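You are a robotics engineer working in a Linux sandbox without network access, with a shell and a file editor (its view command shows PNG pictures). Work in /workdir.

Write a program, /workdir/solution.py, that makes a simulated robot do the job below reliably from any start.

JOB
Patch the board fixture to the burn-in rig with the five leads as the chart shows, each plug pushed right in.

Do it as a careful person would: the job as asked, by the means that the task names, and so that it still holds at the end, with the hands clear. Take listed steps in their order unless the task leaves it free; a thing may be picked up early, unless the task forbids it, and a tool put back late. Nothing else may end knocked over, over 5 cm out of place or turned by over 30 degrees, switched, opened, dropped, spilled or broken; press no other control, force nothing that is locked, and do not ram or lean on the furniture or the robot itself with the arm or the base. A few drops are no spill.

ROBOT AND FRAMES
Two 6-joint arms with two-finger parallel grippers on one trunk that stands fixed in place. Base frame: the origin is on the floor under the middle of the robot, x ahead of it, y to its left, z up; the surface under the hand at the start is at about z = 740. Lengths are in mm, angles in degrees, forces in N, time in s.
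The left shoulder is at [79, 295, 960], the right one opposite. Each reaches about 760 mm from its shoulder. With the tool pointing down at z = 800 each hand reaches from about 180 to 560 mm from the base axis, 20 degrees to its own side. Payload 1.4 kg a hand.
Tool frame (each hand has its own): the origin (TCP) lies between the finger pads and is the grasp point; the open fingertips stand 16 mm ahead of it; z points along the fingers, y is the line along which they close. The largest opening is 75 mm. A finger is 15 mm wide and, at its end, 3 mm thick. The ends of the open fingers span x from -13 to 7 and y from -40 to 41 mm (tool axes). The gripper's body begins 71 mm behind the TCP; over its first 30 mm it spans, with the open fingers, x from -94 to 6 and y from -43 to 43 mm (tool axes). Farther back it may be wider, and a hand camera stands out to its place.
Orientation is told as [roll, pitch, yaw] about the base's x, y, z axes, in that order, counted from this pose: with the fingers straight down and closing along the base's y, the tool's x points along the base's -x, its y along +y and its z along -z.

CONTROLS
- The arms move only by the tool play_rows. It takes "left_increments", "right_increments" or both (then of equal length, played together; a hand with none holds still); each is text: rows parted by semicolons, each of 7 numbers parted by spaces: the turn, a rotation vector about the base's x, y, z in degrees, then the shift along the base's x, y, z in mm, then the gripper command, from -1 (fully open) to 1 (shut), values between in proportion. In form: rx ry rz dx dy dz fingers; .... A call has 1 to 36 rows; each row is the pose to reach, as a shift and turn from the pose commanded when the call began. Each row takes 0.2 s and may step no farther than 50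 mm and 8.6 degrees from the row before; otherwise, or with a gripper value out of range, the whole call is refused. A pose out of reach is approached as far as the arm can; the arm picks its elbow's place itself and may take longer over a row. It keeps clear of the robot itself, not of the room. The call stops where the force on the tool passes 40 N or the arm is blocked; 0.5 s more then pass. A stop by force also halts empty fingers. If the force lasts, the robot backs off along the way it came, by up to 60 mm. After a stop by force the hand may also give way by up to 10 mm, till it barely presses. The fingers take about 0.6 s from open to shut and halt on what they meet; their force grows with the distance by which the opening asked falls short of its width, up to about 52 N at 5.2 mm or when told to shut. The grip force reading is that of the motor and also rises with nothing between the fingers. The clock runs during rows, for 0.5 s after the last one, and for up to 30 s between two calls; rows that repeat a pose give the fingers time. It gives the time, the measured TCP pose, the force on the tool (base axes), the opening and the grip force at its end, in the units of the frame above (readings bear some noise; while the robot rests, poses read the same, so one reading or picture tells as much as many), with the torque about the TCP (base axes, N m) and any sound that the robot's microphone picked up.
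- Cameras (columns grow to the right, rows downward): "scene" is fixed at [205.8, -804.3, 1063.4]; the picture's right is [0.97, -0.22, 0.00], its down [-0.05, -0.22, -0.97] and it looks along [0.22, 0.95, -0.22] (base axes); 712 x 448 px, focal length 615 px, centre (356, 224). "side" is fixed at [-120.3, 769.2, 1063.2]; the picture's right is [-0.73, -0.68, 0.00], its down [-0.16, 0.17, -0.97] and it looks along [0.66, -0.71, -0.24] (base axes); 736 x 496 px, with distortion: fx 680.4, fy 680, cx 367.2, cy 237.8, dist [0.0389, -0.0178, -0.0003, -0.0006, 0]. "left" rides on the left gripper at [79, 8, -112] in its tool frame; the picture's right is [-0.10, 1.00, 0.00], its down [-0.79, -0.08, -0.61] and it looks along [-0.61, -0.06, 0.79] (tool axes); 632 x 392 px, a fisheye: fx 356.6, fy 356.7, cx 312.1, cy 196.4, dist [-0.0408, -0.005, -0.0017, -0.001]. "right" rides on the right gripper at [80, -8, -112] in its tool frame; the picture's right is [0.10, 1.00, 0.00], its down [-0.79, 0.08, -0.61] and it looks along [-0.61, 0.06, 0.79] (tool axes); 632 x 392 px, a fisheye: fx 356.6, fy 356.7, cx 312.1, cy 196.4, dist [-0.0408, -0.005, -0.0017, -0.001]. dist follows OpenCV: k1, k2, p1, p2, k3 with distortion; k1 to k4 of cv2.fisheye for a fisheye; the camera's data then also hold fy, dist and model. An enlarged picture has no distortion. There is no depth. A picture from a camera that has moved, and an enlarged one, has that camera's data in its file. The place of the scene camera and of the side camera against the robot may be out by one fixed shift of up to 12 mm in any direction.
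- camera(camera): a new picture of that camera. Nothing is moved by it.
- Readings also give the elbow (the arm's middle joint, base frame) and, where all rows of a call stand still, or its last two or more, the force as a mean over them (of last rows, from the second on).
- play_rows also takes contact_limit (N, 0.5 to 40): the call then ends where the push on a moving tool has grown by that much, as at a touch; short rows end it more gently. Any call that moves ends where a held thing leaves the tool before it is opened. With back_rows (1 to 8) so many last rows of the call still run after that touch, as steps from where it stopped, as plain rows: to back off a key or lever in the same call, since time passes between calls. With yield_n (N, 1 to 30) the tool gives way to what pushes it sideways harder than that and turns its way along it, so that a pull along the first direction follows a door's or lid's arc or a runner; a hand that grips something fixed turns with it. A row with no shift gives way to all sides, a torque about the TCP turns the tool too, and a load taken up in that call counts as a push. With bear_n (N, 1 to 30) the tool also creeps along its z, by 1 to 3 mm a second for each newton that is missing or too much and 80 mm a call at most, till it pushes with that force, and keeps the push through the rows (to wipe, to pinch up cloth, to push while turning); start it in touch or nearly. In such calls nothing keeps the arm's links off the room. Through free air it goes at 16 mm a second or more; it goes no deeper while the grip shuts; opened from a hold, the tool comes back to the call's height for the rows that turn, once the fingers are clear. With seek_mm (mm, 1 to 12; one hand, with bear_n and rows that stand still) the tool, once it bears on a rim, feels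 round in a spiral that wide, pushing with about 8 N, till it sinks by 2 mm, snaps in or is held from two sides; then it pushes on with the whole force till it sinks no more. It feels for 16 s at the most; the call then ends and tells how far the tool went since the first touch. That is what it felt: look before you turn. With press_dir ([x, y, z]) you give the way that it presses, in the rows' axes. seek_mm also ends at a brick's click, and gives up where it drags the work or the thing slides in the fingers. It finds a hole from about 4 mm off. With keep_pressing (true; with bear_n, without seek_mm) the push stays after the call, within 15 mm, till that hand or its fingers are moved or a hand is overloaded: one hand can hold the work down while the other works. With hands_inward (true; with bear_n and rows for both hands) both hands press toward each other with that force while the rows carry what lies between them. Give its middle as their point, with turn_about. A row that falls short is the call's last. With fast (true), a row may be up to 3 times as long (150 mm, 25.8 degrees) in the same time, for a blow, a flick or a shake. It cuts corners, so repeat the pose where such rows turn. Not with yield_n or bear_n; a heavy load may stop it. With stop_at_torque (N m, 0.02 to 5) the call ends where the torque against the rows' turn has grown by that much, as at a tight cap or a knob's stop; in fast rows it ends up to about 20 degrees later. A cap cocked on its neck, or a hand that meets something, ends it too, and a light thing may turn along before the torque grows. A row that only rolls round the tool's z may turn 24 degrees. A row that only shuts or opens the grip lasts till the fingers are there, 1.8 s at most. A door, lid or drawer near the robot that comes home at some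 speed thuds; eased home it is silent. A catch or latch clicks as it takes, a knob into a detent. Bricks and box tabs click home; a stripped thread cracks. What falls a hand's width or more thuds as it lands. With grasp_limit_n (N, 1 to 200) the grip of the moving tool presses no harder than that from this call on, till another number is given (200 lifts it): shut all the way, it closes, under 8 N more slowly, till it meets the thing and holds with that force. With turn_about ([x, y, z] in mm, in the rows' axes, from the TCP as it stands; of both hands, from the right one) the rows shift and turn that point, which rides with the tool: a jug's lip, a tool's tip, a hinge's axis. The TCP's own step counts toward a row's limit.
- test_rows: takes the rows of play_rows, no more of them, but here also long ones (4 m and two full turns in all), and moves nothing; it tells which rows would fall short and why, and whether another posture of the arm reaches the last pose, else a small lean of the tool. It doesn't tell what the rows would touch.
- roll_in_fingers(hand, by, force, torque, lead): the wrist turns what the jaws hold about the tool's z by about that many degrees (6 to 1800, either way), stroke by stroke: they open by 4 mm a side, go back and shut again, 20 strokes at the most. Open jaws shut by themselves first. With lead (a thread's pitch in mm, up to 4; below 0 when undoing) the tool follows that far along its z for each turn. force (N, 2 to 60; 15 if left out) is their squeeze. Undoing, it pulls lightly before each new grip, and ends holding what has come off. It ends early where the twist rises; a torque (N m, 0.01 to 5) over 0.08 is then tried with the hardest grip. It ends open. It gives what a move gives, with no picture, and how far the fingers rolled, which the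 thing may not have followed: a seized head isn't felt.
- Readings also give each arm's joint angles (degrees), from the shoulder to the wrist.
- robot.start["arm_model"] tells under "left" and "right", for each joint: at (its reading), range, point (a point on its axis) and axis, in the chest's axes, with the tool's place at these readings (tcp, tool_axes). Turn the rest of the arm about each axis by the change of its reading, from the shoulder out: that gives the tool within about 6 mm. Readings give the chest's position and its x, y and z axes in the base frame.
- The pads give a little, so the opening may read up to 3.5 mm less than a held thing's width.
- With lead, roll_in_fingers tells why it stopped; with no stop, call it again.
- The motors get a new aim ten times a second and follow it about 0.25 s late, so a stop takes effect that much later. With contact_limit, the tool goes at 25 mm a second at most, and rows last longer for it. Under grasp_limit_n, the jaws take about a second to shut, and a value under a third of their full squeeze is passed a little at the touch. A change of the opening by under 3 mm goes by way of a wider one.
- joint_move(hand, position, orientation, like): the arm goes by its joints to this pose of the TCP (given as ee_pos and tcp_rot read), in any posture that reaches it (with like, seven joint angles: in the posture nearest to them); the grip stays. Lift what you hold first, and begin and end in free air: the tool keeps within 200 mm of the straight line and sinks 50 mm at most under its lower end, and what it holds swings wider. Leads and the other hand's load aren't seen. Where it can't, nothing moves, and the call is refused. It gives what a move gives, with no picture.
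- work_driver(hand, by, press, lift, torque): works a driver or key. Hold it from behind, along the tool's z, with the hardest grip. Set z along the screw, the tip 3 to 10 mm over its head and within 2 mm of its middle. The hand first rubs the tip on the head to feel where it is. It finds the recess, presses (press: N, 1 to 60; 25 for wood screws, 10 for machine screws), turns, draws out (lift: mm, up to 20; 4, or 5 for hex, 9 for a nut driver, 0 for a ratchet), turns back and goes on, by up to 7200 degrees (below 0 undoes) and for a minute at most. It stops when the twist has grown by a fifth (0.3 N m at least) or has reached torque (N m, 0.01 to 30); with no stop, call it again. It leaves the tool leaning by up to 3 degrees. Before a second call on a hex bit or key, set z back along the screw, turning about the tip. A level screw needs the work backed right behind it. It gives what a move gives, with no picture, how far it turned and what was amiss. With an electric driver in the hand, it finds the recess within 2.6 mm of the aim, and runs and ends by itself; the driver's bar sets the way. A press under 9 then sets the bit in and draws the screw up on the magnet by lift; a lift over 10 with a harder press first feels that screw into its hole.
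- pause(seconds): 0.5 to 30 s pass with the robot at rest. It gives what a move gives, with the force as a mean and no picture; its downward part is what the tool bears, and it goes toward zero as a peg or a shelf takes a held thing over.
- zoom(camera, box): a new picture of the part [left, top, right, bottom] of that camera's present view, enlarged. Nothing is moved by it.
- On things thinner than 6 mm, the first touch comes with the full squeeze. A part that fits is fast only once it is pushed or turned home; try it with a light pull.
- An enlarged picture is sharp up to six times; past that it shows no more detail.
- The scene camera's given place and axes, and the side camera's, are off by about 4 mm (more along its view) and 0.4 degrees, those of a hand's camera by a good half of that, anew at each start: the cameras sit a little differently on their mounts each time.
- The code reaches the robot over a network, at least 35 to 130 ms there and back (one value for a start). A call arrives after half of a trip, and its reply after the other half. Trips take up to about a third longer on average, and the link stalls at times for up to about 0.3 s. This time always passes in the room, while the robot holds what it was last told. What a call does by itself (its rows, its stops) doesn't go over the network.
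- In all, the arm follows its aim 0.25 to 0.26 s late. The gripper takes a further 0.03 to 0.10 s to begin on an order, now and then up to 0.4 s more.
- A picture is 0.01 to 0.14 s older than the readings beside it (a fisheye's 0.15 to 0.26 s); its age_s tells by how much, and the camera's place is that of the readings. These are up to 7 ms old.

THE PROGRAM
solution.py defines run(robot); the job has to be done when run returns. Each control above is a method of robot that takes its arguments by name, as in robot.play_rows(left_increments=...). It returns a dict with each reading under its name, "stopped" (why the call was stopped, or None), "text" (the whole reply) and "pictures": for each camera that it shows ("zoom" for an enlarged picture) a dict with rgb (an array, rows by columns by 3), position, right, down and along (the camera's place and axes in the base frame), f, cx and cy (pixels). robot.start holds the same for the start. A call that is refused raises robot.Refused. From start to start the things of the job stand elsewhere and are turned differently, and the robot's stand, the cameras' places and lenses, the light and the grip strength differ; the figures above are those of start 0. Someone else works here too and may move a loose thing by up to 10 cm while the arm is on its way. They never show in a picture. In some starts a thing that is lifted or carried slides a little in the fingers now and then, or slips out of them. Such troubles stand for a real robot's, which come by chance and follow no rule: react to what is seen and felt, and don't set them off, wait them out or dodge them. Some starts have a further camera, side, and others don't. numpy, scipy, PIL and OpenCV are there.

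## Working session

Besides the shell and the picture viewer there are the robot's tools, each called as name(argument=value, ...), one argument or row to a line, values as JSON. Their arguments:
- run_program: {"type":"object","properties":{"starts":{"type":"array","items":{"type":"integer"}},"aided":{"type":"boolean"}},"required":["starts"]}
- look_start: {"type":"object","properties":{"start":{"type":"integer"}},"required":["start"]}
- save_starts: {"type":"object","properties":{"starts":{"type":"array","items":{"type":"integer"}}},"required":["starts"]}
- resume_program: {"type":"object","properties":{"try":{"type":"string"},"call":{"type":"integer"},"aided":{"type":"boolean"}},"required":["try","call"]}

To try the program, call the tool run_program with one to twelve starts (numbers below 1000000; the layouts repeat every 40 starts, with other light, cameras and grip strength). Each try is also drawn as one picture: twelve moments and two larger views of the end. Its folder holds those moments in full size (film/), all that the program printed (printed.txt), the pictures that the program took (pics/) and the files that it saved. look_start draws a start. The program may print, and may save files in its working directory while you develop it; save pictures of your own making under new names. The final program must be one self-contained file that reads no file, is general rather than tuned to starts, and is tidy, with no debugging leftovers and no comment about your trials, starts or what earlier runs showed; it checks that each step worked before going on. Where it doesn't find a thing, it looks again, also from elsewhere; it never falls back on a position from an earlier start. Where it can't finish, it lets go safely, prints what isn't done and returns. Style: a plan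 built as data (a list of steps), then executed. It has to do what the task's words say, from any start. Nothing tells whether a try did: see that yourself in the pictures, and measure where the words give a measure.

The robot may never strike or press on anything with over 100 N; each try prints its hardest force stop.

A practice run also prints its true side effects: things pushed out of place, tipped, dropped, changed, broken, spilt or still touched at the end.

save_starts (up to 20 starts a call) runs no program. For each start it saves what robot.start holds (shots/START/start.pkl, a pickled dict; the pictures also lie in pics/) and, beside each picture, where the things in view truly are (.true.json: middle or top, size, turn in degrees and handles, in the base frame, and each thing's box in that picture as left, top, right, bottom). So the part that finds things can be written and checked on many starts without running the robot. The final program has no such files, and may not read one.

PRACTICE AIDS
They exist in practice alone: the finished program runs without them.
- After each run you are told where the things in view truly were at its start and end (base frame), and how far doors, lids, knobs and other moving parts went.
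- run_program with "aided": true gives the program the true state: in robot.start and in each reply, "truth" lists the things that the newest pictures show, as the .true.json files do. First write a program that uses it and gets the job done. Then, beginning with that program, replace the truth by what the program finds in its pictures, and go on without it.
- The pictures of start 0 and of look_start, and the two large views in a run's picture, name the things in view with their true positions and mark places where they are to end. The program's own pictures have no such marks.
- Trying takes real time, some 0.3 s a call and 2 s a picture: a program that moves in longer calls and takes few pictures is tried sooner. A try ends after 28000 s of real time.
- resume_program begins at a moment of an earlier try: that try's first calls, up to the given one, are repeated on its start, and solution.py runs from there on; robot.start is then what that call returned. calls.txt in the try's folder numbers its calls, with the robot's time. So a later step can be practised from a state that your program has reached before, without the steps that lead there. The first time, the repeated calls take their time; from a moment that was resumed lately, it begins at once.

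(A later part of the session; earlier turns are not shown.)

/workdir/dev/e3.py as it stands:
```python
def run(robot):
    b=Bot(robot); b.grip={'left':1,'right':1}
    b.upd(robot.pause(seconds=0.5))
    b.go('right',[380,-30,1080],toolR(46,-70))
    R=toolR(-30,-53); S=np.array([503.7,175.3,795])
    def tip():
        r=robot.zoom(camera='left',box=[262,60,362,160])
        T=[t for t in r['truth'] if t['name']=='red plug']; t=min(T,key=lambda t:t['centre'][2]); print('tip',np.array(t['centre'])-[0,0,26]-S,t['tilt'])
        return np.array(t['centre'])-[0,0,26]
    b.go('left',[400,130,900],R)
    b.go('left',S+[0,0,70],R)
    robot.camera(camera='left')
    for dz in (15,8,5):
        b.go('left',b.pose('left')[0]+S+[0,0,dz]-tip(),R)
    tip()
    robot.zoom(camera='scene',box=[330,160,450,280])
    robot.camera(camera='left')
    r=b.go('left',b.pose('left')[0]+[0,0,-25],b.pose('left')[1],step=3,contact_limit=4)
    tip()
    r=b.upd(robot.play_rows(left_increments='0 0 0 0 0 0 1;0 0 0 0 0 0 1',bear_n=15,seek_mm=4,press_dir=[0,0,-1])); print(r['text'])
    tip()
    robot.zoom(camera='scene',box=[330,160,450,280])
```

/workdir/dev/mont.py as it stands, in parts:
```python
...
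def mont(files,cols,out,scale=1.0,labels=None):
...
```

```bash
cd /workdir; cat dev/j2.py dev/x4.py dev/dbg.py dev/mk.sh dev/ld.py dev/v1.py
```

```text
SLANT=55.0
def outward(arm,p): return heading(p-arm.points[0])
def park(arm): return Pose([230,arm.side*370,1030],slanted(0,30))
VIEWS=[(30,48,430,(312,80),0),(5,50,330,(312,95),0),(0,58,310,(430,150),-65),(10,56,310,(190,150),55),(-25,50,320,(312,100),-20),(45,48,320,(200,100),0),(15,38,320,(420,100),0)]
def survey(b,bench):
    b.travel({a:park(a) for a in b.arms})
    for a in b.arms: set_mount(a,b.look(a)); a.grip=1
    for a in b.arms:
        for yaw,dip,dist,px,roll in VIEWS:
            known=bench.fixture.pose is not None
            pts=bench.corners(10 if sum(s[0] is a for s in bench.sightings)>1 else 30) if known else np.array([[x,y,785.] for x in(380,620) for y in(-240,270)])
            C=pts.mean(0)
            T=viewpoint(a,C,outward(a,C)+a.side*yaw,dip,dist,(312+a.side*(px[0]-312),px[1]),a.side*roll)
            if a.room(T)<3: continue
            b.travel({a:T}); DBG['tag']='survey'; ok=bench.sight(a,b.look(a,pts))
            if not ok: print('nosight',a.name,yaw,DBG['n'])
        b.travel({a:park(a)})
    P=View(b.robot.start['pictures']['scene']).project(bench.fixture.pose.out([40,0,70])); DBG['box']=[int(n) for n in (*np.maximum(P-110,0),*(np.maximum(P-110,0)+220))]
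    print('fix',bench.fixture.pose.p,heading(bench.fixture.pose.R[:,0]),'gap',(bench.fixture.pose.inverse()@bench.rig.pose).p)
def tplugs(c): return [np.array(t['centre']) for t in DBG['truth'] if t['name']==c+' plug']
def tnear(c,p):
    L=[t for t in DBG['truth'] or [] if t['name']==c+' plug']
    if not L: return None
    t=min(L,key=lambda t:norm(t['centre']-p)); return t['centre'],t['tilt']
def in_tool(alpha,p): return Pose(p,plug_axes(rot([0,alpha,0])[:,2],np.array([0,1.,0])))
UPRIGHT=in_tool(SLANT,[-0.5,0,14.8])
def grasp(H,across,how=UPRIGHT): return Pose(H.p,plug_axes(H.R[:,2],across))@how.inverse()
def sink(b,a,G,step=3,size=.9):
    path=b.line(a,G,step=step); return b.play({a:b.shaken(path,size)+b.settling(path[-1],.85)[8:]})
def box(P,r): return P+np.array([[x,y,z] for x in(-r,r) for y in(-r,r) for z in (-r/3,r/3)])
def best_fit(v,poses,reach,spread,parts=None):
    m=match_plug(v,poses,reach,parts)
    fits=[(*fit_plug(v,g,spread,(1.5,1,.7,.5,.3),parts),s) for s,g in m]
    return max(fits,key=lambda f:f[1])
ENDS=['pin','relief','front','rear','tip','end']
def desc(H): return '%s a%.0f s%.0f r%.0f'%(H.p,np.degrees(np.arctan2(H.R[0,2],H.R[2,2])),np.degrees(H.R[1,2]),(np.degrees(np.arctan2(H.R[1,0],H.R[1,1]))+45)%90-45)
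def in_hand(b,a,H):
    H=Pose(H.p*[1,0,1],plug_axes(H.R[:,2]*[1,0,1],np.array([0,1.,0]))); v=b.look(a,(a.pose@H).out([[0,0,-38],[0,0,38]]))
    phi=max(0,np.degrees(np.arcsin(min(1,(a.width+1.05)/16.97)))-45); eye=unit(H.p-a.mount.p)
    g,sh,sc=best_fit(v,[a.mount.inverse()@H.moved(eye*d)@Pose([0,0,0],rot([0,0,s*phi])) for s in (1,-1) for d in (-4,0,4)],5,[3,3,3,4,3,2],ENDS)
    a.plug=a.mount@g; print('held',a.width,desc(a.plug),'%.2f %.2f'%(sh,sc))
def pick(b,a,c,T0,which=0):
    P=[np.array(t['centre']) for t in T0 if t['name']==c+' plug']; L=[np.array(t['centre']) for t in T0 if t['name']==c+' lead'][0]
    d=np.cross(UP,P[0]-P[1]); d*=np.sign(d@(P[0]-L)); d=unit(d*[1,1,0]); p=sorted(P,key=lambda p:p[0])[which]
    H=Pose(p,plug_axes(d,UP)); G=grasp(H,np.cross(d,UP))
    a.grip=1-2*30/75
    b.travel({a:Pose([400,a.side*300,1000],slanted(0,10))},{a:G.moved([0,0,120])}); DBG['tag']=('hover',c)
    for h,back,reach,turn in ((45,40,20,24),(17,0,6,6)):
        b.move(a,G.moved(UP*h-d*back),settle=True); v=b.look(a,H.out([[0,0,-30-reach],[0,0,30+reach]]))
        g,sh,sc=best_fit(v,[v.pose.inverse()@H.moved(0,UP*t) for t in range(-turn,turn+1,3)],reach,[5,5,5,1,3,1])
        H=v.pose@g; d=unit(H.R[:,2]*[1,1,0]); H=Pose(H.p,plug_axes(d,UP)); G=grasp(H,np.cross(d,UP)); print('hover',H.p,'%.0f %.2f %.2f'%(heading(d),sh,sc),tnear(c,p))
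    sink(b,a,G.moved([0,0,-.5]))
    b.fingers(a,0); DBG['tag']=('held',c); in_hand(b,a,a.pose.inverse()@H)
    b.move(a,G.moved([0,0,40]),step=15); b.travel({a:G.moved([0,0,130])})
def hang_axes(a):
    R=slanted(-115*a.side,-20); return rot(R@UPRIGHT.R[:,2]*-65*a.side)@R
def hang(b,a):
    o=b.other(a); R=hang_axes(a); o.grip=1-2*30/75
    b.travel({a:Pose([400,a.side*300,1020],slanted(0,10))},{a:Pose([380,a.side*260,1200],R),o:Pose([250,-a.side*60,960],slanted(a.side*55,SLANT))},{a:Pose([350,a.side*110,1200],R)})
def catch(b,a,c):
    o=b.other(a); top=o.pose@o.plug; P=top.out([0,0,-60])*[1,1,0]+[0,0,top.p[2]-315]; yaw=55*o.side
    H=Pose(P,plug_axes(-UP,level(yaw+90)))
    b.move(a,grasp(H,level(yaw+90)).moved(-level(yaw)*110+UP*45)); b.call('pause',seconds=2)
    DBG['tag']=('dangle',c); b.look(a); v=b.look(a,P+[[0,0,-90],[0,0,90]]); print('pred',P,tnear(c,P)); scene(b)
    T=np.array(tnear(c,P)[0])+[6,10,0]; H.p=T
    for back,up,reach,tilts,depths in ((None,0,25,range(-24,25,4),np.arange(.88,1.13,.04)),(55,25,12,(-4,0,4),(.95,1,1.05)),(25,8,6,(-3,0,3),(.97,1,1.03)),(0,0,4,(0,),(1,))):
        if back is not None:
            b.move(a,G.moved(-level(yaw)*back+UP*up),settle=True,step=15); v=b.look(a,H.out([[0,0,-32-reach],[0,0,32+reach]]))
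        g=v.pose.inverse()@H; ray=unit(g.p)
        g,sh,sc=best_fit(v,[Pose(g.p*k,rot(ray*t)@g.R@rot([0,0,r])) for k in depths for t in tilts for r in ((0,22,45,67) if back!=0 else (0,))],reach,[5,5,5,4,4,10])
        H=v.pose@g; G=grasp(H,level(yaw+90)); print('seen',H.p,np.degrees(H.R[:,2])@rot([0,0,yaw]),'%.2f %.2f'%(sh,sc),'truth',tnear(c,H.p),'in',desc(a.mount@g))
    b.fingers(a,0)
    DBG['tag']=('held',c); in_hand(b,a,a.mount@g)
def scene(b): b.picture('scene',DBG['box'])
def upright(a,tip,yaw):
    R=slanted(yaw,SLANT); R=rot(np.degrees(np.cross(R@a.plug.R[:,2],-UP)))@R
    return Pose(tip-R@a.plug.out([0,0,26]),R)
def measure(b,a,panel,k,c,learn=0,say=''):
    S=panel.pose.out(panel.sockets[k]); H=a.pose@a.plug; side=a.pose.R[:,1]
    v=b.look(a,[H.out([0,0,-30]),S-UP*8,S+side*45,S-side*45]); own=v.pose
    for reach in (3,10):
        v.pose=own@a.slack; sh,fit=track(v,[panel],reach,(4,4,4,.5,.5,.5))
        if sh>.55: a.slack=own.inverse()@v.pose; break
    else: v.pose=own@a.slack
    g,ps=fit_plug(v,a.mount.inverse()@a.plug,[2,2,2,1.5,1.5,2],(1.5,1,.5,.3)); a.plug=a.plug.toward(a.mount@g,learn)
    H=v.pose@a.mount.inverse()@a.plug; tip=H.out([0,0,26])-S; f=rot([0,0,heading(a.pose.R[:,2])])
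    print('  ',say,'tip',np.round(tip@f,1).tolist(),'tilt',(np.degrees(H.R[:,2])@f)[:2],'sh %.2f %.2f'%(sh,ps),'in',(a.mount@g).p,'F',a.force@f)
    now=a.pose; return swung(now,np.r_[-tip,np.degrees(np.cross(H.R[:,2],-UP))],(now@a.plug).out([0,0,26])),tip@f
def stroke(b,a,G,depths,forces,size=.9):
    tip=a.plug.out([0,0,26])
    path=[a.pushing(a.reach(G.moved([0,0,-d]),a.aim),tip,-UP*F) for d,F in zip(depths,forces)]
    return b.play({a:b.shaken(path,size)+path[-1:]*2})
def seat(b,a,panel,k,c,yaw):
    a.slack=Pose([0,0,0],np.eye(3)); b.heard=''
    S=panel.pose.out(panel.sockets[k]); G=upright(a,S,yaw); DBG['tag']=('insert',c,panel.count,k); u=level(yaw)
    b.move(a,G.moved([0,0,50]),G.moved([0,0,18]),settle=True)
    G,t=measure(b,a,panel,k,c,.5,'high')
    for n,ahead in enumerate((.2,1.3,-1,.2,2.4,-2,.8,-.5)):
        if n: b.move(a,G.moved([0,0,28]),step=10)
        b.move(a,G.moved([0,0,7]),settle=True); G,t=measure(b,a,panel,k,c,0,'hover')
        stroke(b,a,G.moved(u*ahead),[-5,-4,-3,-2,-1.3,-.6,0,.6,1.2,1.8,2.4,3,3.3,3.6,4,4.5,5,5.5,6],[0]*11+[1,2,3,4,5,6,7,7])
        G2,t=measure(b,a,panel,k,c,0,'try%d'%n)
        if t[2]<-2: break
    else: return False
    for F in (7,9,11):
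        d=np.linspace(-t[2],16,10); stroke(b,a,G2,[*d,16,16],[F]*12); G2,t=measure(b,a,panel,k,c,0,'push%d'%F)
        if 'snap' in b.heard: break
    return 'snap' in b.heard
def release(b,a):
    b.play({a:[a.reach(a.pose,a.joints)]*3}); b.fingers(a,26); a.plug=None
    T=a.aimed.moved(-a.aimed.R[:,2]*45); b.move(a,T,step=12); DBG['tag']='after'; b.look(a); b.move(a,T.moved(-a.aimed.R[:,2]*60+UP*60)); b.look(a)
def plug_in(b,bench,c,a,kr,kf):
    o=b.other(a); F=bench.fixture.pose; y0=heading(F.R[:,0]); S=bench.rig.pose.out(bench.rig.sockets[kr]); v=F.into(S)[1]
    ry,fy=y0-a.side*45,y0+a.side*20; W=F.out([-45,v-a.side*60,0]); y=(S[1]+W[1])/2
    b.together({h:upright(h,np.array([370,h.side*85+y/3,1000]),-30*h.side) for h in b.arms}); scene(b)
    b.together({a:upright(a,S+UP*165,ry),o:upright(o,W+UP*170,fy)},{a:upright(a,S+UP*50,ry),o:upright(o,W+UP*45,fy)}); scene(b)
    ok=seat(b,a,bench.rig,kr,c,ry); release(b,a); b.travel({a:park(a)}); scene(b)
    b.move(o,upright(o,F.out(bench.fixture.sockets[kf]+[-45,0,50]),fy))
    ok2=seat(b,o,bench.fixture,kf,c,fy); release(b,o); b.travel({o:park(o)}); scene(b); print('DONE',c,ok,ok2)
def run(robot):
    b=Body(robot); bench=Bench(b); L,R=b.arms
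    try:
        T0=robot.start['truth']; survey(b,bench)
        for c,A,kr,kf in (('white',R,0,1),('yellow',L,2,3),('blue',L,3,0),('black',L,4,2),('red',R,6,4)):
            print('LEAD',c,DBG['n']); pick(b,A,c,T0); hang(b,A); catch(b,b.other(A),c); plug_in(b,bench,c,L,kr,kf)
    finally: save(robot,[(p.pose.p,p.pose.R) for p in bench.panels])
import pickle
np.set_printoptions(precision=1,suppress=True,linewidth=200)
LOG=[]; DBG={'tag':None,'truth':None,'n':0}
_call,_pic=Body.call,Body.picture
def call(s,control,**kw):
    r=_call(s,control,**kw); DBG['n']+=1
    LOG.append(('move',{a.name:a.aim.copy() for a in s.arms},{k:v for k,v in r.items() if k not in('pictures','text')}))
    odd=[(k,r[k]) for k in r if 'reach' in k or 'short' in k or 'sound' in k or 'heard' in k]
    if r['stopped'] or odd: print('  STOP call',DBG['n'],r['stopped'],odd)
    return r
def picture(s,name,box=None):
    r=s.robot.camera(camera=name) if box is None else s.robot.zoom(camera=name,box=box)
    DBG['truth']=r.get('truth'); DBG['n']+=1
    LOG.append(('pic',DBG['n'],name,DBG['tag'],{a.name:dict(q=a.joints.copy(),tool=(a.pose.p,a.pose.R),cam=((a.pose@a.mount).p,(a.pose@a.mount).R),mount=(a.mount.p,a.mount.R),width=a.width,aim=a.aim.copy(),errors=a.errors.copy()) for a in s.arms},r.get('truth')))
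    return r['pictures'][name if box is None else 'zoom']
Body.call,Body.picture=call,picture
def save(robot,extra=None):
    pickle.dump(({**robot.start,'extra':extra},LOG),open('log.pkl','wb'))
#!/bin/bash
cd /workdir; cat src/[a-y]_*.py dev/dbg.py "$@" > solution.py; python -c "import solution"
import sys,glob,json,pickle,cv2,numpy as np
np.set_printoptions(precision=2,suppress=True,linewidth=200)
def src(*names):
    return ''.join(open(f).read() for n in names for f in glob.glob('/workdir/src/%s_*.py'%n))
def loadd(f):
    d=json.load(open(f.replace('.png','.json'))); d['rgb']=cv2.imread(f)[...,::-1].copy(); return d
def loadrun(run):
    d='/workdir/runs/%s/'%run; st,log=pickle.load(open(d+'log.pkl','rb'))
    fs=[f for f in sorted(glob.glob(d+'pics/*.png'),key=lambda f:int(f.split('/')[-1].split('_')[0])) if '/000_' not in f]
    pics=[e for e in log if e[0]=='pic']; fs=fs[len(fs)-len(pics):]
    return st,log,[dict(file=f,cam=e[2],tag=e[3],arms=e[4],truth=e[5]) for f,e in zip(fs,pics)]
def draw(view,pix,ok=None,im=None):
    im=view.rgb[...,::-1].copy() if im is None else im
    for i,p in enumerate(pix):
        if np.abs(p).max()<5000: cv2.circle(im,tuple(int(v) for v in (p-.5)*16),12,(0,255,0) if ok is None or ok[i] else (0,0,255),-1,cv2.LINE_AA,4)
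    return im
from mont import mont
from ld import *
run,pat=sys.argv[1],sys.argv[2]; sl=eval('np.s_[%s]'%(sys.argv[3] if len(sys.argv)>3 else ':')); cols=int(sys.argv[4]) if len(sys.argv)>4 else 4; sc=float(sys.argv[5]) if len(sys.argv)>5 else .6
st,log,pics=loadrun(run)
import re
S=[p for p in pics if re.search(pat,str(p['tag'])+p['cam'])][sl]
mont([p['file'] for p in S],cols,'../pics/m.png',sc,[p['file'].split('/')[-1][:3]+str(p['tag']) for p in S]); print(len(S))
```

```bash
cd /workdir; grep -l seek dev/*.py; ls runs; grep -v "^hover\|^seen" runs/022_start19/printed.txt | cut -c1-150 | head -150
```

```text
dev/e3.py
003_start0
004_start0
005_start0
006_start0
007_start1
007_start11
007_start6
008_start12
008_start2
009_start12
009_start2
010_start0
011_start0
011_start40
011_start80
012_start1
013_start0
014_start0
015_start0
016_start0
017_start0
017_start41
018_start0
019_start0
020_start0
021_start19
022_start19
nosight left 30 5
nosight left 5 7
fix [403.6  30.4 771.2] 1.5794280704433903 gap [101.8   0.   25.1]
LEAD white 31
held 10.8 [ 0.3 -0.5 18.1] a54 s-1 r0 0.55 0.75
pred [338.8 -60.5 871.3] ([353.0, -69.0, 884.0], 3)
held 10.8 [-4.9  0.2 19.8] a39 s-0 r1 0.75 0.75
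   high tip [-2.1, -0.6, 17.3] tilt [-0.4  0.3] sh 0.88 0.54 in [-6.1  0.  19.3] F [0.3 0.3 0.3]
   hover tip [2.4, -0.6, 10.8] tilt [ 0.6 -0.1] sh 0.85 0.63 in [-6.1 -0.  19.5] F [-1.1 -0.5 -0.5]
   try0 tip [-1.0, -0.1, -1.3] tilt [-0.1 -0.1] sh 0.72 0.52 in [-6.3  0.  19.6] F [ 0.6 -0.4  8.3]
   hover tip [-3.2, -0.2, -0.8] tilt [-0.6 -0.1] sh 0.73 0.48 in [-5.6  0.1 18.8] F [-2.8 -0.6 -0.6]
   try1 tip [-3.8, 0.1, -1.3] tilt [-0.9 -0.1] sh 0.70 0.49 in [-4.3  0.1 17.6] F [-0.8 -0.1  9.5]
   hover tip [-3.6, 0.4, 0.2] tilt [-0.7  0. ] sh 0.72 0.51 in [-4.1  0.2 17.3] F [-1.6 -0.5 -1.3]
   try2 tip [-4.4, 0.2, -1.3] tilt [-1. -0.] sh 0.73 0.47 in [-4.3  0.2 17.5] F [ 0.6 -1.1  8.4]
   hover tip [-2.3, -0.1, 3.8] tilt [-0.5 -0. ] sh 0.78 0.54 in [-6.1  0.  19.4] F [ 1.2 -0.2 -1.1]
   try3 tip [-4.4, -0.4, -1.4] tilt [-1.3 -0.2] sh 0.76 0.48 in [-4.4  0.2 17.1] F [-1.3 -0.3  6.5]
   hover tip [1.1, 0.1, 8.9] tilt [0.2 0.1] sh 0.81 0.41 in [-7.5  0.1 22.1] F [ 1.6 -0.2  0.1]
   try4 tip [-0.8, -0.1, -1.5] tilt [-0.6 -0. ] sh 0.73 0.46 in [-6.4 -0.  21.5] F [-1.8  0.2  5.9]
   hover tip [-0.0, -0.5, 7.7] tilt [0.  0.1] sh 0.90 0.58 in [-6.1  0.  19.4] F [-1.1 -0.3  0.3]
   try5 tip [-3.1, -1.6, -1.4] tilt [-0.5 -0.2] sh 0.74 0.51 in [-5.6  0.1 18.8] F [ 1.3 -0.7  8.6]
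   hover tip [-1.6, -1.1, 3.7] tilt [-0.4 -0.1] sh 0.79 0.56 in [-6.1  0.  19.4] F [ 0.7 -0.   0.1]
   try6 tip [-3.9, -1.5, -1.3] tilt [-1.1 -0.2] sh 0.70 0.58 in [-4.3  0.2 17.5] F [-1.1  0.6  6.5]
   hover tip [0.3, -1.1, 9.7] tilt [0.1 0. ] sh 0.86 0.54 in [-6.3  0.  19.6] F [-1.   1.1 -0.8]
   try7 tip [-4.8, -1.3, -1.4] tilt [-0.8 -0.1] sh 0.72 0.51 in [-5.2  0.2 18.4] F [ 0.8 -1.1  7. ]
   high tip [3.1, 2.0, 18.2] tilt [0.2 0.6] sh 0.76 0.63 in [ 1.3  0.1 16.2] F [-0.4 -0.3  0.1]
   hover tip [-0.0, -0.1, 6.0] tilt [-0.3  0.1] sh 0.79 0.66 in [ 1.8 -0.1 15.5] F [0.1 0.2 1.2]
   try0 tip [-0.0, 0.9, -1.0] tilt [0.6 0.3] sh 0.75 0.73 in [ 2.5 -0.1 14.9] F [-3.5 -1.  10.9]
   hover tip [-1.5, 2.0, 5.4] tilt [-0.1  0. ] sh 0.75 0.62 in [ 1.2 -0.2 16.4] F [-0.  -0.3  0.4]
   try1 tip [0.9, 2.1, -1.0] tilt [0.5 0.2] sh 0.76 0.70 in [ 2.9 -0.2 14.3] F [-4.3  0.6 10.4]
   hover tip [-1.3, 0.5, 6.5] tilt [-0.2 -0. ] sh 0.76 0.59 in [ 1.7 -0.1 15.6] F [-0.2  0.4  0.3]
   try2 tip [-0.4, 0.0, -1.0] tilt [0.6 0.3] sh 0.74 0.67 in [ 2.5 -0.1 14.8] F [-3.9 -1.5 10.3]
   hover tip [-1.7, -0.7, 3.9] tilt [-0.3 -0. ] sh 0.76 0.70 in [ 1.4 -0.  16. ] F [ 0.7  0.1 -0.3]
   try3 tip [-0.3, -0.4, -1.0] tilt [-0.  0.] sh 0.75 0.66 in [ 2.7 -0.1 14.4] F [-4.7 -0.4 12.1]
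   hover tip [-0.1, -0.4, 6.5] tilt [ 0.1 -0. ] sh 0.77 0.58 in [ 1.6 -0.  15.5] F [ 0.  -0.4 -0.2]
   try4 tip [2.5, -0.3, -7.1] tilt [0.1 0.2] sh 0.74 0.67 in [ 1.1 -0.  16.3] F [3.9 1.7 2.3]
   push7 tip [2.9, -0.3, -9.7] tilt [0.9 0.8] sh 0.73 0.58 in [ 0.4  0.1 17.2] F [-0.7 -0.7  8. ]
   push9 tip [2.8, -0.3, -12.3] tilt [0.6 0.7] sh 0.75 0.49 in [ 1.  -0.1 16.6] F [1.  0.  7.4]
  STOP call 154 None [('heard', 'snap')]
   push11 tip [2.8, -0.2, -14.3] tilt [0.8 0.7] sh 0.68 0.43 in [ 2.5 -0.4 14.9] F [ 2.3 -0.2  6.5]
DONE white False True
LEAD yellow 163
held 10.8 [ 0.3 -0.1 17.1] a53 s-1 r-0 0.71 0.75
pred [336.3  58.8 872.7] ([359.0, 52.0, 891.0], 3)
held 10.8 [-2.1  0.  15.7] a56 s-0 r0 0.89 0.76
   high tip [4.2, 0.3, 22.4] tilt [0.7 0.3] sh 0.82 0.65 in [ 0.3  0.  16.9] F [ 0.3 -0.7 -0.3]
   hover tip [-0.2, -1.8, 8.1] tilt [ 0.1 -0.1] sh 0.78 0.75 in [ 0.5  0.  16.5] F [-1.   0.7 -0.3]
   try0 tip [-0.2, -0.3, -0.9] tilt [-0.2 -0.1] sh 0.72 0.72 in [ 0.2 -0.  17. ] F [-0.3 -0.7  7.9]
   hover tip [0.0, -1.1, 6.6] tilt [ 0.  -0.1] sh 0.78 0.76 in [ 0.5 -0.  16.6] F [-0.1 -0.2 -0.2]
   try1 tip [-0.0, -0.5, -1.0] tilt [-0.2 -0.1] sh 0.73 0.75 in [ 0.  -0.  17.2] F [-0.4 -0.3  8. ]
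   hover tip [-0.8, 0.7, 8.6] tilt [0.1 0. ] sh 0.79 0.76 in [ 0.5  0.  16.6] F [-1.4 -0.2 -0.3]
   try2 tip [-1.2, -0.3, -1.2] tilt [-0.6 -0.2] sh 0.74 0.70 in [ 0.5  0.1 16.5] F [-1.7 -0.2  8.8]
   hover tip [-2.0, -1.3, 4.6] tilt [-0.3 -0.1] sh 0.79 0.76 in [ 0.5  0.  16.5] F [-0.7 -1.  -0.5]
   try3 tip [-0.4, -0.8, -1.1] tilt [-0.3 -0. ] sh 0.73 0.72 in [ 0.2 -0.  16.9] F [-3.9  0.6  9.5]
   hover tip [-0.4, -2.0, 9.2] tilt [-0. -0.] sh 0.79 0.73 in [ 0.4  0.  16.5] F [-0.6  0.4  1.2]
   try4 tip [2.1, -0.4, -8.8] tilt [-0.5 -0.2] sh 0.72 0.61 in [ 0.8  0.  16.2] F [1.6 0.2 5.1]
   push7 tip [2.3, -0.4, -12.7] tilt [0.4 0. ] sh 0.66 0.52 in [ 0.4 -0.  16.8] F [0.4 0.1 6.9]
  STOP call 226 None [('heard', 'snap')]
   push9 tip [1.8, -0.1, -14.0] tilt [1.2 0.7] sh 0.69 0.44 in [ 1.7  0.1 15.5] F [-0.8  0.2  9.2]
   high tip [4.0, 1.1, 15.2] tilt [ 0.2 -0.2] sh 0.76 0.68 in [-2.   0.  15.6] F [ 0.3  0.3 -0.6]
   hover tip [1.4, 0.5, 10.5] tilt [0.3 0.4] sh 0.76 0.75 in [-1.8  0.  15.5] F [0.4 0.3 0.1]
   try0 tip [1.2, 0.2, -7.7] tilt [-0.1  0.4] sh 0.72 0.70 in [-2.1  0.  15.7] F [2.  1.1 3.5]
  STOP call 244 None [('heard', 'snap')]
   push7 tip [0.8, 0.8, -12.7] tilt [0.4 0.6] sh 0.47 0.65 in [-1.3 -0.1 14.7] F [1.6 0.5 5.9]
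DONE yellow True True
LEAD blue 253
held 10.8 [ 0.1 -0.4 16.9] a53 s-2 r0 0.65 0.74
pred [341.1  60.1 874.2] ([361.0, 49.0, 887.0], 3)
held 11.2 [ 1.  -0.  15.1] a55 s-0 r2 0.93 0.75
   high tip [1.8, 0.3, 14.6] tilt [-0.6  0.3] sh 0.80 0.58 in [-0.9 -0.2 18.6] F [-0.9  0.1 -0.2]
   hover tip [0.7, 0.9, 9.7] tilt [0.1 0.2] sh 0.76 0.63 in [-0.9 -0.1 18.5] F [-0.1  0.1  0.1]
   try0 tip [-0.0, 0.9, -1.0] tilt [-0.4 -0. ] sh 0.69 0.62 in [-0.7 -0.2 18.2] F [-3.  -0.2 11.1]
   hover tip [1.1, 1.1, 5.9] tilt [-0.1  0.1] sh 0.73 0.72 in [-0.5 -0.1 17.9] F [0.7 0.3 0.2]
   try1 tip [-0.8, 0.9, -0.9] tilt [0.  0.1] sh 0.69 0.58 in [-0.7  0.  18.1] F [-3.6 -0.3  8.5]
   hover tip [-0.2, 0.4, 9.3] tilt [0.2 0. ] sh 0.73 0.67 in [-0.7 -0.1 18. ] F [ 0.3 -0.2  0.6]
   try2 tip [-1.8, 0.4, -0.9] tilt [-0.  0.] sh 0.68 0.61 in [-0.7 -0.1 18.2] F [-2.2  0.4  9.8]
   hover tip [-1.7, 0.1, 8.5] tilt [-0.2  0. ] sh 0.73 0.66 in [-0.8 -0.1 18.4] F [1.  0.1 1. ]
   try3 tip [-0.3, -0.0, -0.9] tilt [ 0.1 -0. ] sh 0.66 0.62 in [-0.8 -0.2 18.4] F [-3.5 -0.3  9.8]
   hover tip [2.0, 0.8, 6.4] tilt [0.2 0. ] sh 0.70 0.70 in [-0.7 -0.1 18.2] F [0.9 0.2 0.4]
   try4 tip [-0.9, 0.1, -0.8] tilt [-0.3 -0.1] sh 0.68 0.57 in [-0.8 -0.2 18.3] F [-2.8 -0.5  8.1]
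   hover tip [-3.2, -2.1, 5.4] tilt [-0.3 -0.1] sh 0.74 0.65 in [-0.7 -0.1 18.3] F [-1.2 -0.6  0.9]
   try5 tip [-3.2, -2.1, -1.0] tilt [-0.1 -0.1] sh 0.68 0.62 in [-0.4  0.  17.7] F [-1.9 -1.3  9.2]
   hover tip [-0.2, -0.6, 8.4] tilt [-0.2  0. ] sh 0.75 0.63 in [-0.7 -0.1 18.1] F [0.4 0.1 0.1]
   try6 tip [0.9, 0.2, -0.9] tilt [0.  0.1] sh 0.72 0.61 in [-0.7 -0.1 18.2] F [-0.9 -0.   9.4]
   hover tip [-2.5, 0.6, 4.9] tilt [-0.5 -0. ] sh 0.70 0.66 in [-0.7 -0.1 18. ] F [ 0.2  0.3 -0.5]
   try7 tip [-1.1, -0.2, -0.9] tilt [0.2 0.1] sh 0.68 0.62 in [-0.5 -0.1 17.9] F [-4.1 -0.6  9.6]
   high tip [1.9, 1.8, 14.6] tilt [-0.6 -0.1] sh 0.71 0.75 in [ 0.8  0.1 15.5] F [-2.5 -1.6 -0.5]
   hover tip [-2.1, 0.4, 4.9] tilt [-0.5  0. ] sh 0.69 0.71 in [ 1.   0.1 15.3] F [-1.   0.5  0.3]
   try0 tip [1.3, 0.1, -7.6] tilt [-0.1  0.6] sh 0.65 0.61 in [ 1.   0.  15.2] F [1.1 0.5 4.7]
  STOP call 348 None [('heard', 'snap')]
   push7 tip [2.2, 0.1, -13.8] tilt [0.6 0.5] sh 0.72 0.44 in [ 2.9 -0.2 13.1] F [-0.6 -0.2  6.8]
DONE blue False True
LEAD black 357
held 10.8 [-2.8  0.  21.8] a53 s-0 r-0 0.80 0.76
pred [345.4  58.9 873.8] ([364.0, 49.0, 887.0], 3)
held 11.2 [ 0.6 -0.1 14.6] a55 s-1 r2 0.91 0.69
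   high tip [3.1, 0.6, 22.6] tilt [ 0.4 -0.1] sh 0.74 0.78 in [-2.8  0.1 21.9] F [-0.7 -0.7  0.1]
   hover tip [-0.9, -0.1, 7.8] tilt [-0.  -0.1] sh 0.72 0.72 in [-2.7  0.1 21.7] F [-2.  -0.2 -0.2]
   try0 tip [1.7, -0.3, -8.2] tilt [-0.2  0. ] sh 0.66 0.65 in [-2.8  0.1 21.7] F [2.3 0.2 4.9]
  STOP call 394 None [('heard', 'snap')]
   push7 tip [2.4, -0.3, -14.2] tilt [0.4 0.1] sh 0.65 0.39 in [-1.7 -0.1 20.7] F [-0.9 -1.1  7. ]
   high tip [2.4, 1.7, 15.9] tilt [-0.2  0.2] sh 0.66 0.62 in [ 0.6 -0.  14.8] F [-0.4  0.1 -0.5]
   hover tip [0.8, 0.3, 6.0] tilt [-0.1  0.1] sh 0.70 0.68 in [ 0.2  0.  15.2] F [ 1.3 -0.9  0.3]
   try0 tip [0.2, -0.2, -7.9] tilt [-0.4 -0. ] sh 0.70 0.49 in [ 1.4 -0.1 13.5] F [1.7 1.  3. ]
  STOP call 412 None [('heard', 'snap')]
   push7 tip [0.6, -0.3, -13.8] tilt [ 0.8 -0. ] sh 0.70 0.44 in [ 1.9  0.2 13.4] F [-1.  -1.2  7.5]
DONE black True True
LEAD red 421
held 10.8 [ 1.  -0.2 16.8] a53 s-1 r1 0.75 0.79
pred [338.7 -62.  870.8] ([356.0, -72.0, 887.0], 3)
held 10.8 [-1.9  0.  14.9] a51 s0 r0 0.87 0.73
   high tip [2.9, 2.2, 18.6] tilt [ 0.3 -0.3] sh 0.75 0.68 in [-1.9 -0.  14.9] F [ 0.5  0.3 -0.7]
   hover tip [-2.0, 1.2, 3.4] tilt [-0.4 -0.2] sh 0.73 0.67 in [-2. -0. 15.] F [ 0.2 -0.2 -0.7]
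   try0 tip [-1.3, -0.6, -0.9] tilt [-0.4 -0.2] sh 0.69 0.63 in [-2.3 -0.  15.5] F [-2.4 -1.5  9.2]
   hover tip [-1.4, -0.2, 7.5] tilt [-0. -0.] sh 0.74 0.68 in [-1.9 -0.  14.8] F [-0.2 -0.3 -0.1]
   try1 tip [2.8, -0.4, -8.7] tilt [-0.2 -0.2] sh 0.71 0.63 in [-1.9  0.1 14.9] F [1.6 1.1 4.5]
   push7 tip [3.4, -0.5, -10.6] tilt [0.9 0.5] sh 0.73 0.56 in [-1.8  0.  14.8] F [-1.   0.3  6.6]
  STOP call 466 None [('heard', 'snap')]
   push9 tip [3.1, -0.4, -13.4] tilt [0.8 0.5] sh 0.72 0.48 in [-1.8 -0.1 14.9] F [1.1 0.2 6.3]
   high tip [2.6, 0.9, 18.9] tilt [-0.   0.2] sh 0.67 0.75 in [ 0.9  0.1 16.9] F [-0.7 -0.8 -0.7]
   hover tip [2.0, 1.3, 8.2] tilt [0.2 0.4] sh 0.72 0.71 in [ 0.8  0.1 17.1] F [-0.3 -1.   0.3]
   try0 tip [1.1, 0.0, -8.2] tilt [0.1 0.4] sh 0.72 0.63 in [ 0.9  0.  16.9] F [ 1.7 -0.3  5.3]
   push7 tip [1.1, -0.1, -10.7] tilt [0.9 0.4] sh 0.72 0.58 in [ 1.3  0.1 16.4] F [ 0.5 -0.1  7.5]
  STOP call 486 None [('heard', 'snap')]
   push9 tip [0.8, -0.1, -14.0] tilt [0.3 0.2] sh 0.69 0.44 in [ 2.8  0.1 14.7] F [-1.2 -0.3  9.1]
DONE red True True
```

```bash
cd /workdir; cat dev/j0.py | cut -c1-260 | sed -n 15,110p; cat dev/u1.py; grep -n seek dev/e3.py
```

```text
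            if a.joints_for(T)[1]<3: print('skip',a.name,yaw); continue
            b.travel({a:T}); DBG['tag']='survey'; ok=bench.sight(a,b.look(a,pts))
            if not ok: print('nosight',a.name,yaw)
        b.travel({a:park(a)})
    print('resid',bench.refit()); print('fix',bench.fixture.pose.p,heading(bench.fixture.pose.R[:,0]),'gap',(bench.fixture.pose.inverse()@bench.rig.pose).p)
    for a in b.arms: print(a.name,np.round(a.errors,2))
def tplugs(c): return [np.array(t['centre']) for t in DBG['truth'] if t['name']==c+' plug']
def tinfo(c): return [(t['centre'],t['tilt']) for t in DBG['truth'] if t['name']==c+' plug']
def pick(b,a,c,T0):
    P=[np.array(t['centre']) for t in T0 if t['name']==c+' plug']; L=[np.array(t['centre']) for t in T0 if t['name']==c+' lead'][0]
    d=np.cross(UP,P[0]-P[1]); d*=np.sign(d@(P[0]-L)); d=unit(d*[1,1,0]); p=min(P,key=lambda p:p[0])
    for sl in (0,15,-15,30):
        R=slanted(heading(d),sl); G=Pose(p-d*1-R@[-3,0,11],R)
        if a.joints_for(G)[1]>4 and a.joints_for(G.moved([0,0,50]))[1]>2: break
    a.grip=1-2*34/75
    b.travel({a:G.moved([0,0,110])}); b.move(a,G.moved([0,0,30]),settle=True); DBG['tag']=('hover',c); b.look(a,p+[[-35,-35,0],[35,35,0],[35,-35,0],[-35,35,0]])
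    path=b.line(a,G,step=4); b.play({a:[q+SHAKE*(-1)**i*0.9 for i,q in enumerate(path) for _ in (0,1)]+b.settling(path[-1],0.7)})
    print('pick err',a.pose.p-G.p); b.fingers(a,0); print('width',a.width)
    b.move(a,G.moved([0,0,110]))
def toward_other(a): return level(outward(a,HANG)-a.side*90)
def hang_pose(a,flat,z=1255):
    yaw=outward(a,HANG)
    if flat: return Pose(HANG,slanted(yaw,95))
    R=slanted(yaw,60)@rot([0,0,a.side*90]); e=unit(R@[-.8,0,-.6]*[1,1,0])
    return Pose([*(HANG-e*55)[:2],z],R)
GRIP=np.array([5.5,0,9.0])
def seen(v,P,across):
    g=v.pose.inverse()@Pose(P,plug_axes(-UP,across)); px,n=Plug.outline(v,g); pm=v.focal[0]/g.p[2]
    sh,sc=best_shift(v,px,n,np.zeros(len(px)),14*pm,.4*pm); g=g.moved(np.r_[sh/pm,0])
    g,share=fit_plug(v,g,[12,3,3,5,2,20],(3,2,1.5,1,.7,.5,.3)); return g,share
def catch(b,a,c):
    yaw=outward(a,HANG); R=slanted(yaw,SLANT); u=level(yaw); P=HANG-[0,0,360]
    b.call('pause',seconds=2)
    DBG['tag']=('dangle',c); b.look(a); print('pred',P,tinfo(c)); P=min(tplugs(c),key=lambda p:p[2]); first=1
    for back in (70,25,0):
        b.move(a,Pose(P-R@GRIP-u*back,R),settle=True,step=15); v=b.look(a,P+[[0,0,-45],[0,0,45]]); T=min(tplugs(c),key=lambda p:p[2])
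        g,share=seen(v,P,R[:,1]); H=v.pose@g; P=H.p; print('seen',P,H.R[:,2]*57,'%.2f'%share,'truth',T,'in tool',a.pose.into(P))
    b.fingers(a,0); print('width',a.width)
    DBG['tag']=('held',c); v=b.look(a,P+[[0,0,-36],[0,0,36]]); H=a.mount@g; H.p[1]=0; phi=np.degrees(np.arcsin(min(1,(a.width+1.05)/16.97)))-45
    g=a.mount.inverse()@Pose(H.p,plug_axes(H.R[:,2]*[1,0,1],np.array([0,1.,0]))@rot([0,0,max(phi,0)]))
    held,sh=fit_plug(v,g,[3,3,3,4,3,2],(3,2,1.5,1,.5,.3),['pin','relief','front','rear','tip','end']); H=a.mount@held
    print('held',H.p,H.R[:,2]*100,sh,'truth',a.pose.into(min(tplugs(c),key=lambda p:p[2]))); a.held=held
def ready(a,back=110):
    yaw=outward(a,HANG); return Pose(HANG-[0,0,360]-level(yaw)*back,slanted(yaw,SLANT))
def takeup(b,bench,c,A,T0):
    B=b.other(A); pick(b,A,c,T0); B.grip=-1
    b.travel({A:Pose([300,A.side*200,1150],slanted(outward(A,HANG),70))}); b.travel({A:hang_pose(A,True),B:ready(B)})
    catch(b,B,c); ya=outward(A,HANG)
    b.travel({A:Pose(HANG-level(ya)*100+[0,0,-130],slanted(ya,80)),B:hang_pose(B,False,1080)})
    b.travel({A:Pose(HANG-level(ya)*100+[0,0,-190],slanted(ya,65)),B:hang_pose(B,False)}); DBG['tag']='swap'; b.look(A); b.fingers(A,75); b.move(A,A.aimed.moved(-level(ya)*60)); b.look(A); b.move(A,ready(A,130))
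    catch(b,A,c)
    b.travel({a:Pose(HANG-level(outward(a,HANG))*110+[60,0,-320],slanted(outward(a,HANG),SLANT)) for a in b.arms}); b.picture('scene')
def measure(b,a,bench,panel,k,c,reach=3):
    S=panel.pose.out(panel.sockets[k]); H=a.pose@a.mount@a.held; side=a.pose.R[:,1]
    v=b.look(a,[H.out([0,0,-32]),S-UP*8,S+side*45,S-side*45]); sh,fit=track(v,[panel],reach,(4,4,4,.5,.5,.5))
    a.held,ps=fit_plug(v,a.held,[1,1,1,1.5,1.5,2],(1.5,1,.5,.3),['pin','relief','front','rear','tip','end'])
    H=v.pose@a.held; tip=H.out([0,0,26])-S; f=rot([0,0,heading(a.pose.R[:,2])])
    Ht=a.mount@a.held
    print('   tip',np.round(tip@f,2).tolist(),'tilt',(np.degrees(H.R[:,2])@f)[:2],'sh %.2f %.2f'%(sh,ps),'inhand',Ht.p,'F',a.force@f,'truth',[(np.array(p)-S-UP*26,t) for p,t in tinfo(c) if norm(np.array(p)-S)<60])
    return tip,H.R[:,2]
def upright(a,yaw):
    R=slanted(yaw,SLANT); H=a.mount@a.held; pin=R@H.R[:,2]
    return rot(np.degrees(np.cross(pin,-UP)))@R,H.out([0,0,26])
def insert_test(b,bench,a,panel,k,c,yaw):
    S=panel.pose.out(panel.sockets[k]); R,tip=upright(a,yaw); G=Pose(S-R@tip,R); DBG['tag']=('insert',c,panel.count,k)
    b.move(a,G.moved([0,0,60])); b.move(a,G.moved([0,0,14]),settle=True)
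    for h in (6,6):
        t,pin=measure(b,a,bench,panel,k,c,6); now=a.pose; T=swung(now,np.r_[UP*h-t,np.degrees(np.cross(pin,-UP))],now.out(tip)); b.move(a,T,settle=True)
    t,pin=measure(b,a,bench,panel,k,c); now=a.pose; G=now.moved(-t); q0=a.joints_for(G,a.aim)[0]
    path=b.line(a,G.moved([0,0,-3]),step=1.5); b.play({a:[q+SHAKE*(-1)**i*0.9 for i,q in enumerate(path) for _ in (0,1)]+b.settling(path[-1],0.7)})
    for F in (0,2,4,6,8,10,12,14,17,20):
        t,pin=measure(b,a,bench,panel,k,c)
        if t[2]<-13.3 and F>6: break
        q=a.pushing(a.joints_for(G.moved([0,0,min(t[2],0)-2]),a.aim)[0],tip,-UP*F); print('F',F)
        if not b.play({a:[q]*4}): break
    t,pin=measure(b,a,bench,panel,k,c)
    b.play({a:[a.joints_for(a.pose,a.aim)[0]]*3}); measure(b,a,bench,panel,k,c)
    b.fingers(a,26); b.move(a,a.pose.moved(-a.pose.R[:,2]*40)); DBG['tag']='after'; b.look(a,[S+UP*50,S-UP*10]); print(tinfo(c),S)
    b.move(a,a.pose.moved([0,0,70])); b.travel({a:park(a)})
def run(robot):
    b=Body(robot); bench=Bench(b); L,R=b.arms
    try:
        T0=robot.start['truth']; survey(b,bench)
        for c,A,kr,kf in (('white',R,0,1),):
            takeup(b,bench,c,A,T0)
            S=bench.rig.pose.out(bench.rig.sockets[kr])
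            b.travel({L:Pose(S+[-50,50,150],slanted(-35,SLANT)),R:Pose(S+[-90,-130,150],slanted(25,SLANT))})
            insert_test(b,bench,L,bench.rig,kr,c,-35)
            insert_test(b,bench,R,bench.fixture,kf,c,20)
            b.picture('scene')
    finally: save(robot,[(p.pose.p,p.pose.R) for p in bench.panels])
from ld import *
exec(src('a','b'))
res={}
for s in range(30):
    st=pickle.load(open('/workdir/shots/%d/start.pkl'%s,'rb'))
    arms=[Arm(st,n) for n in HANDS]
    T=[]
    for f in glob.glob('/workdir/shots/%d/pics/*.true.json'%s):
        for t in json.load(open(f))['things']:
            if not any(t['name']==u['name'] and t['centre']==u['centre'] for u in T): T.append(t)
    line=''
    for c in ('red','white','yellow','blue','black'):
        P=[np.array(t['centre']) for t in T if t['name']==c+' plug']; L=[np.array(t['centre']) for t in T if t['name']==c+' lead']
        d=np.cross(UP,P[0]-P[1]); d*=np.sign(d@(P[0]-L[0])); d=unit(d*[1,1,0]); a=arms[c in('red','white')]
        best=[]
        for p in sorted(P,key=lambda p:p[0]):
            r=-99
            for rho in (0,):
                R=rot(d*rho)@slanted(heading(-d),-35); G=Pose(p-R@[0,0,15],R)
                r=max(r,min(a.solve(G)[1],a.solve(G.moved([0,0,40]))[1]))
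            best.append(r)
        res[s,c]=best
        line+=' %s(%3d,%4d,%4d) %3d %3d |'%(c[:3],*min(P,key=lambda p:p[0])[:2],heading(d),*best)
    print(s,line)
for c in ('red','white','yellow','blue','black'): print(c,np.mean([v[0]>5 for k,v in res.items() if k[1]==c]),np.mean([max(v)>5 for k,v in res.items() if k[1]==c]))
20:    r=b.upd(robot.play_rows(left_increments='0 0 0 0 0 0 1;0 0 0 0 0 0 1',bear_n=15,seek_mm=4,press_dir=[0,0,-1])); print(r['text'])
```

```bash
cd /workdir; cat dev/mont.py; ls shots/19 shots/19/pics; cd dev; python - <<'E'
from mont import mont
mont(['../shots/%d/pics/000_scene.png'%s for s in (0,3,7,12,19,22)],2,'../pics/m.png',1.0,[str(s) for s in (0,3,7,12,19,22)])
E
```

```text
import sys, cv2, numpy as np
def mont(files,cols,out,scale=1.0,labels=None):
    ims=[cv2.imread(f) if isinstance(f,str) else f for f in files]
    h=max(i.shape[0] for i in ims); w=max(i.shape[1] for i in ims)
    rows=(len(ims)+cols-1)//cols
    M=np.zeros((rows*h,cols*w,3),np.uint8)
    for k,i in enumerate(ims):
        i=i.copy()
        if labels: cv2.putText(i,str(labels[k]),(5,18),0,0.6,(0,255,255),2)
        M[k//cols*h:k//cols*h+i.shape[0],k%cols*w:k%cols*w+i.shape[1]]=i
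    if scale!=1: M=cv2.resize(M,None,fx=scale,fy=scale,interpolation=cv2.INTER_AREA if scale<1 else cv2.INTER_CUBIC)
    cv2.imwrite(out,M)
if __name__=='__main__':
    mont(sys.argv[4:],int(sys.argv[2]),sys.argv[1],float(sys.argv[3]),labels=[s[-28:] for s in sys.argv[4:]])
shots/19:
pics
start.pkl

shots/19/pics:
000_left.json
000_left.png
000_left.true.json
000_right.json
000_right.png
000_right.true.json
000_scene.json
000_scene.png
000_scene.true.json
000_side.json
000_side.png
000_side.true.json
```

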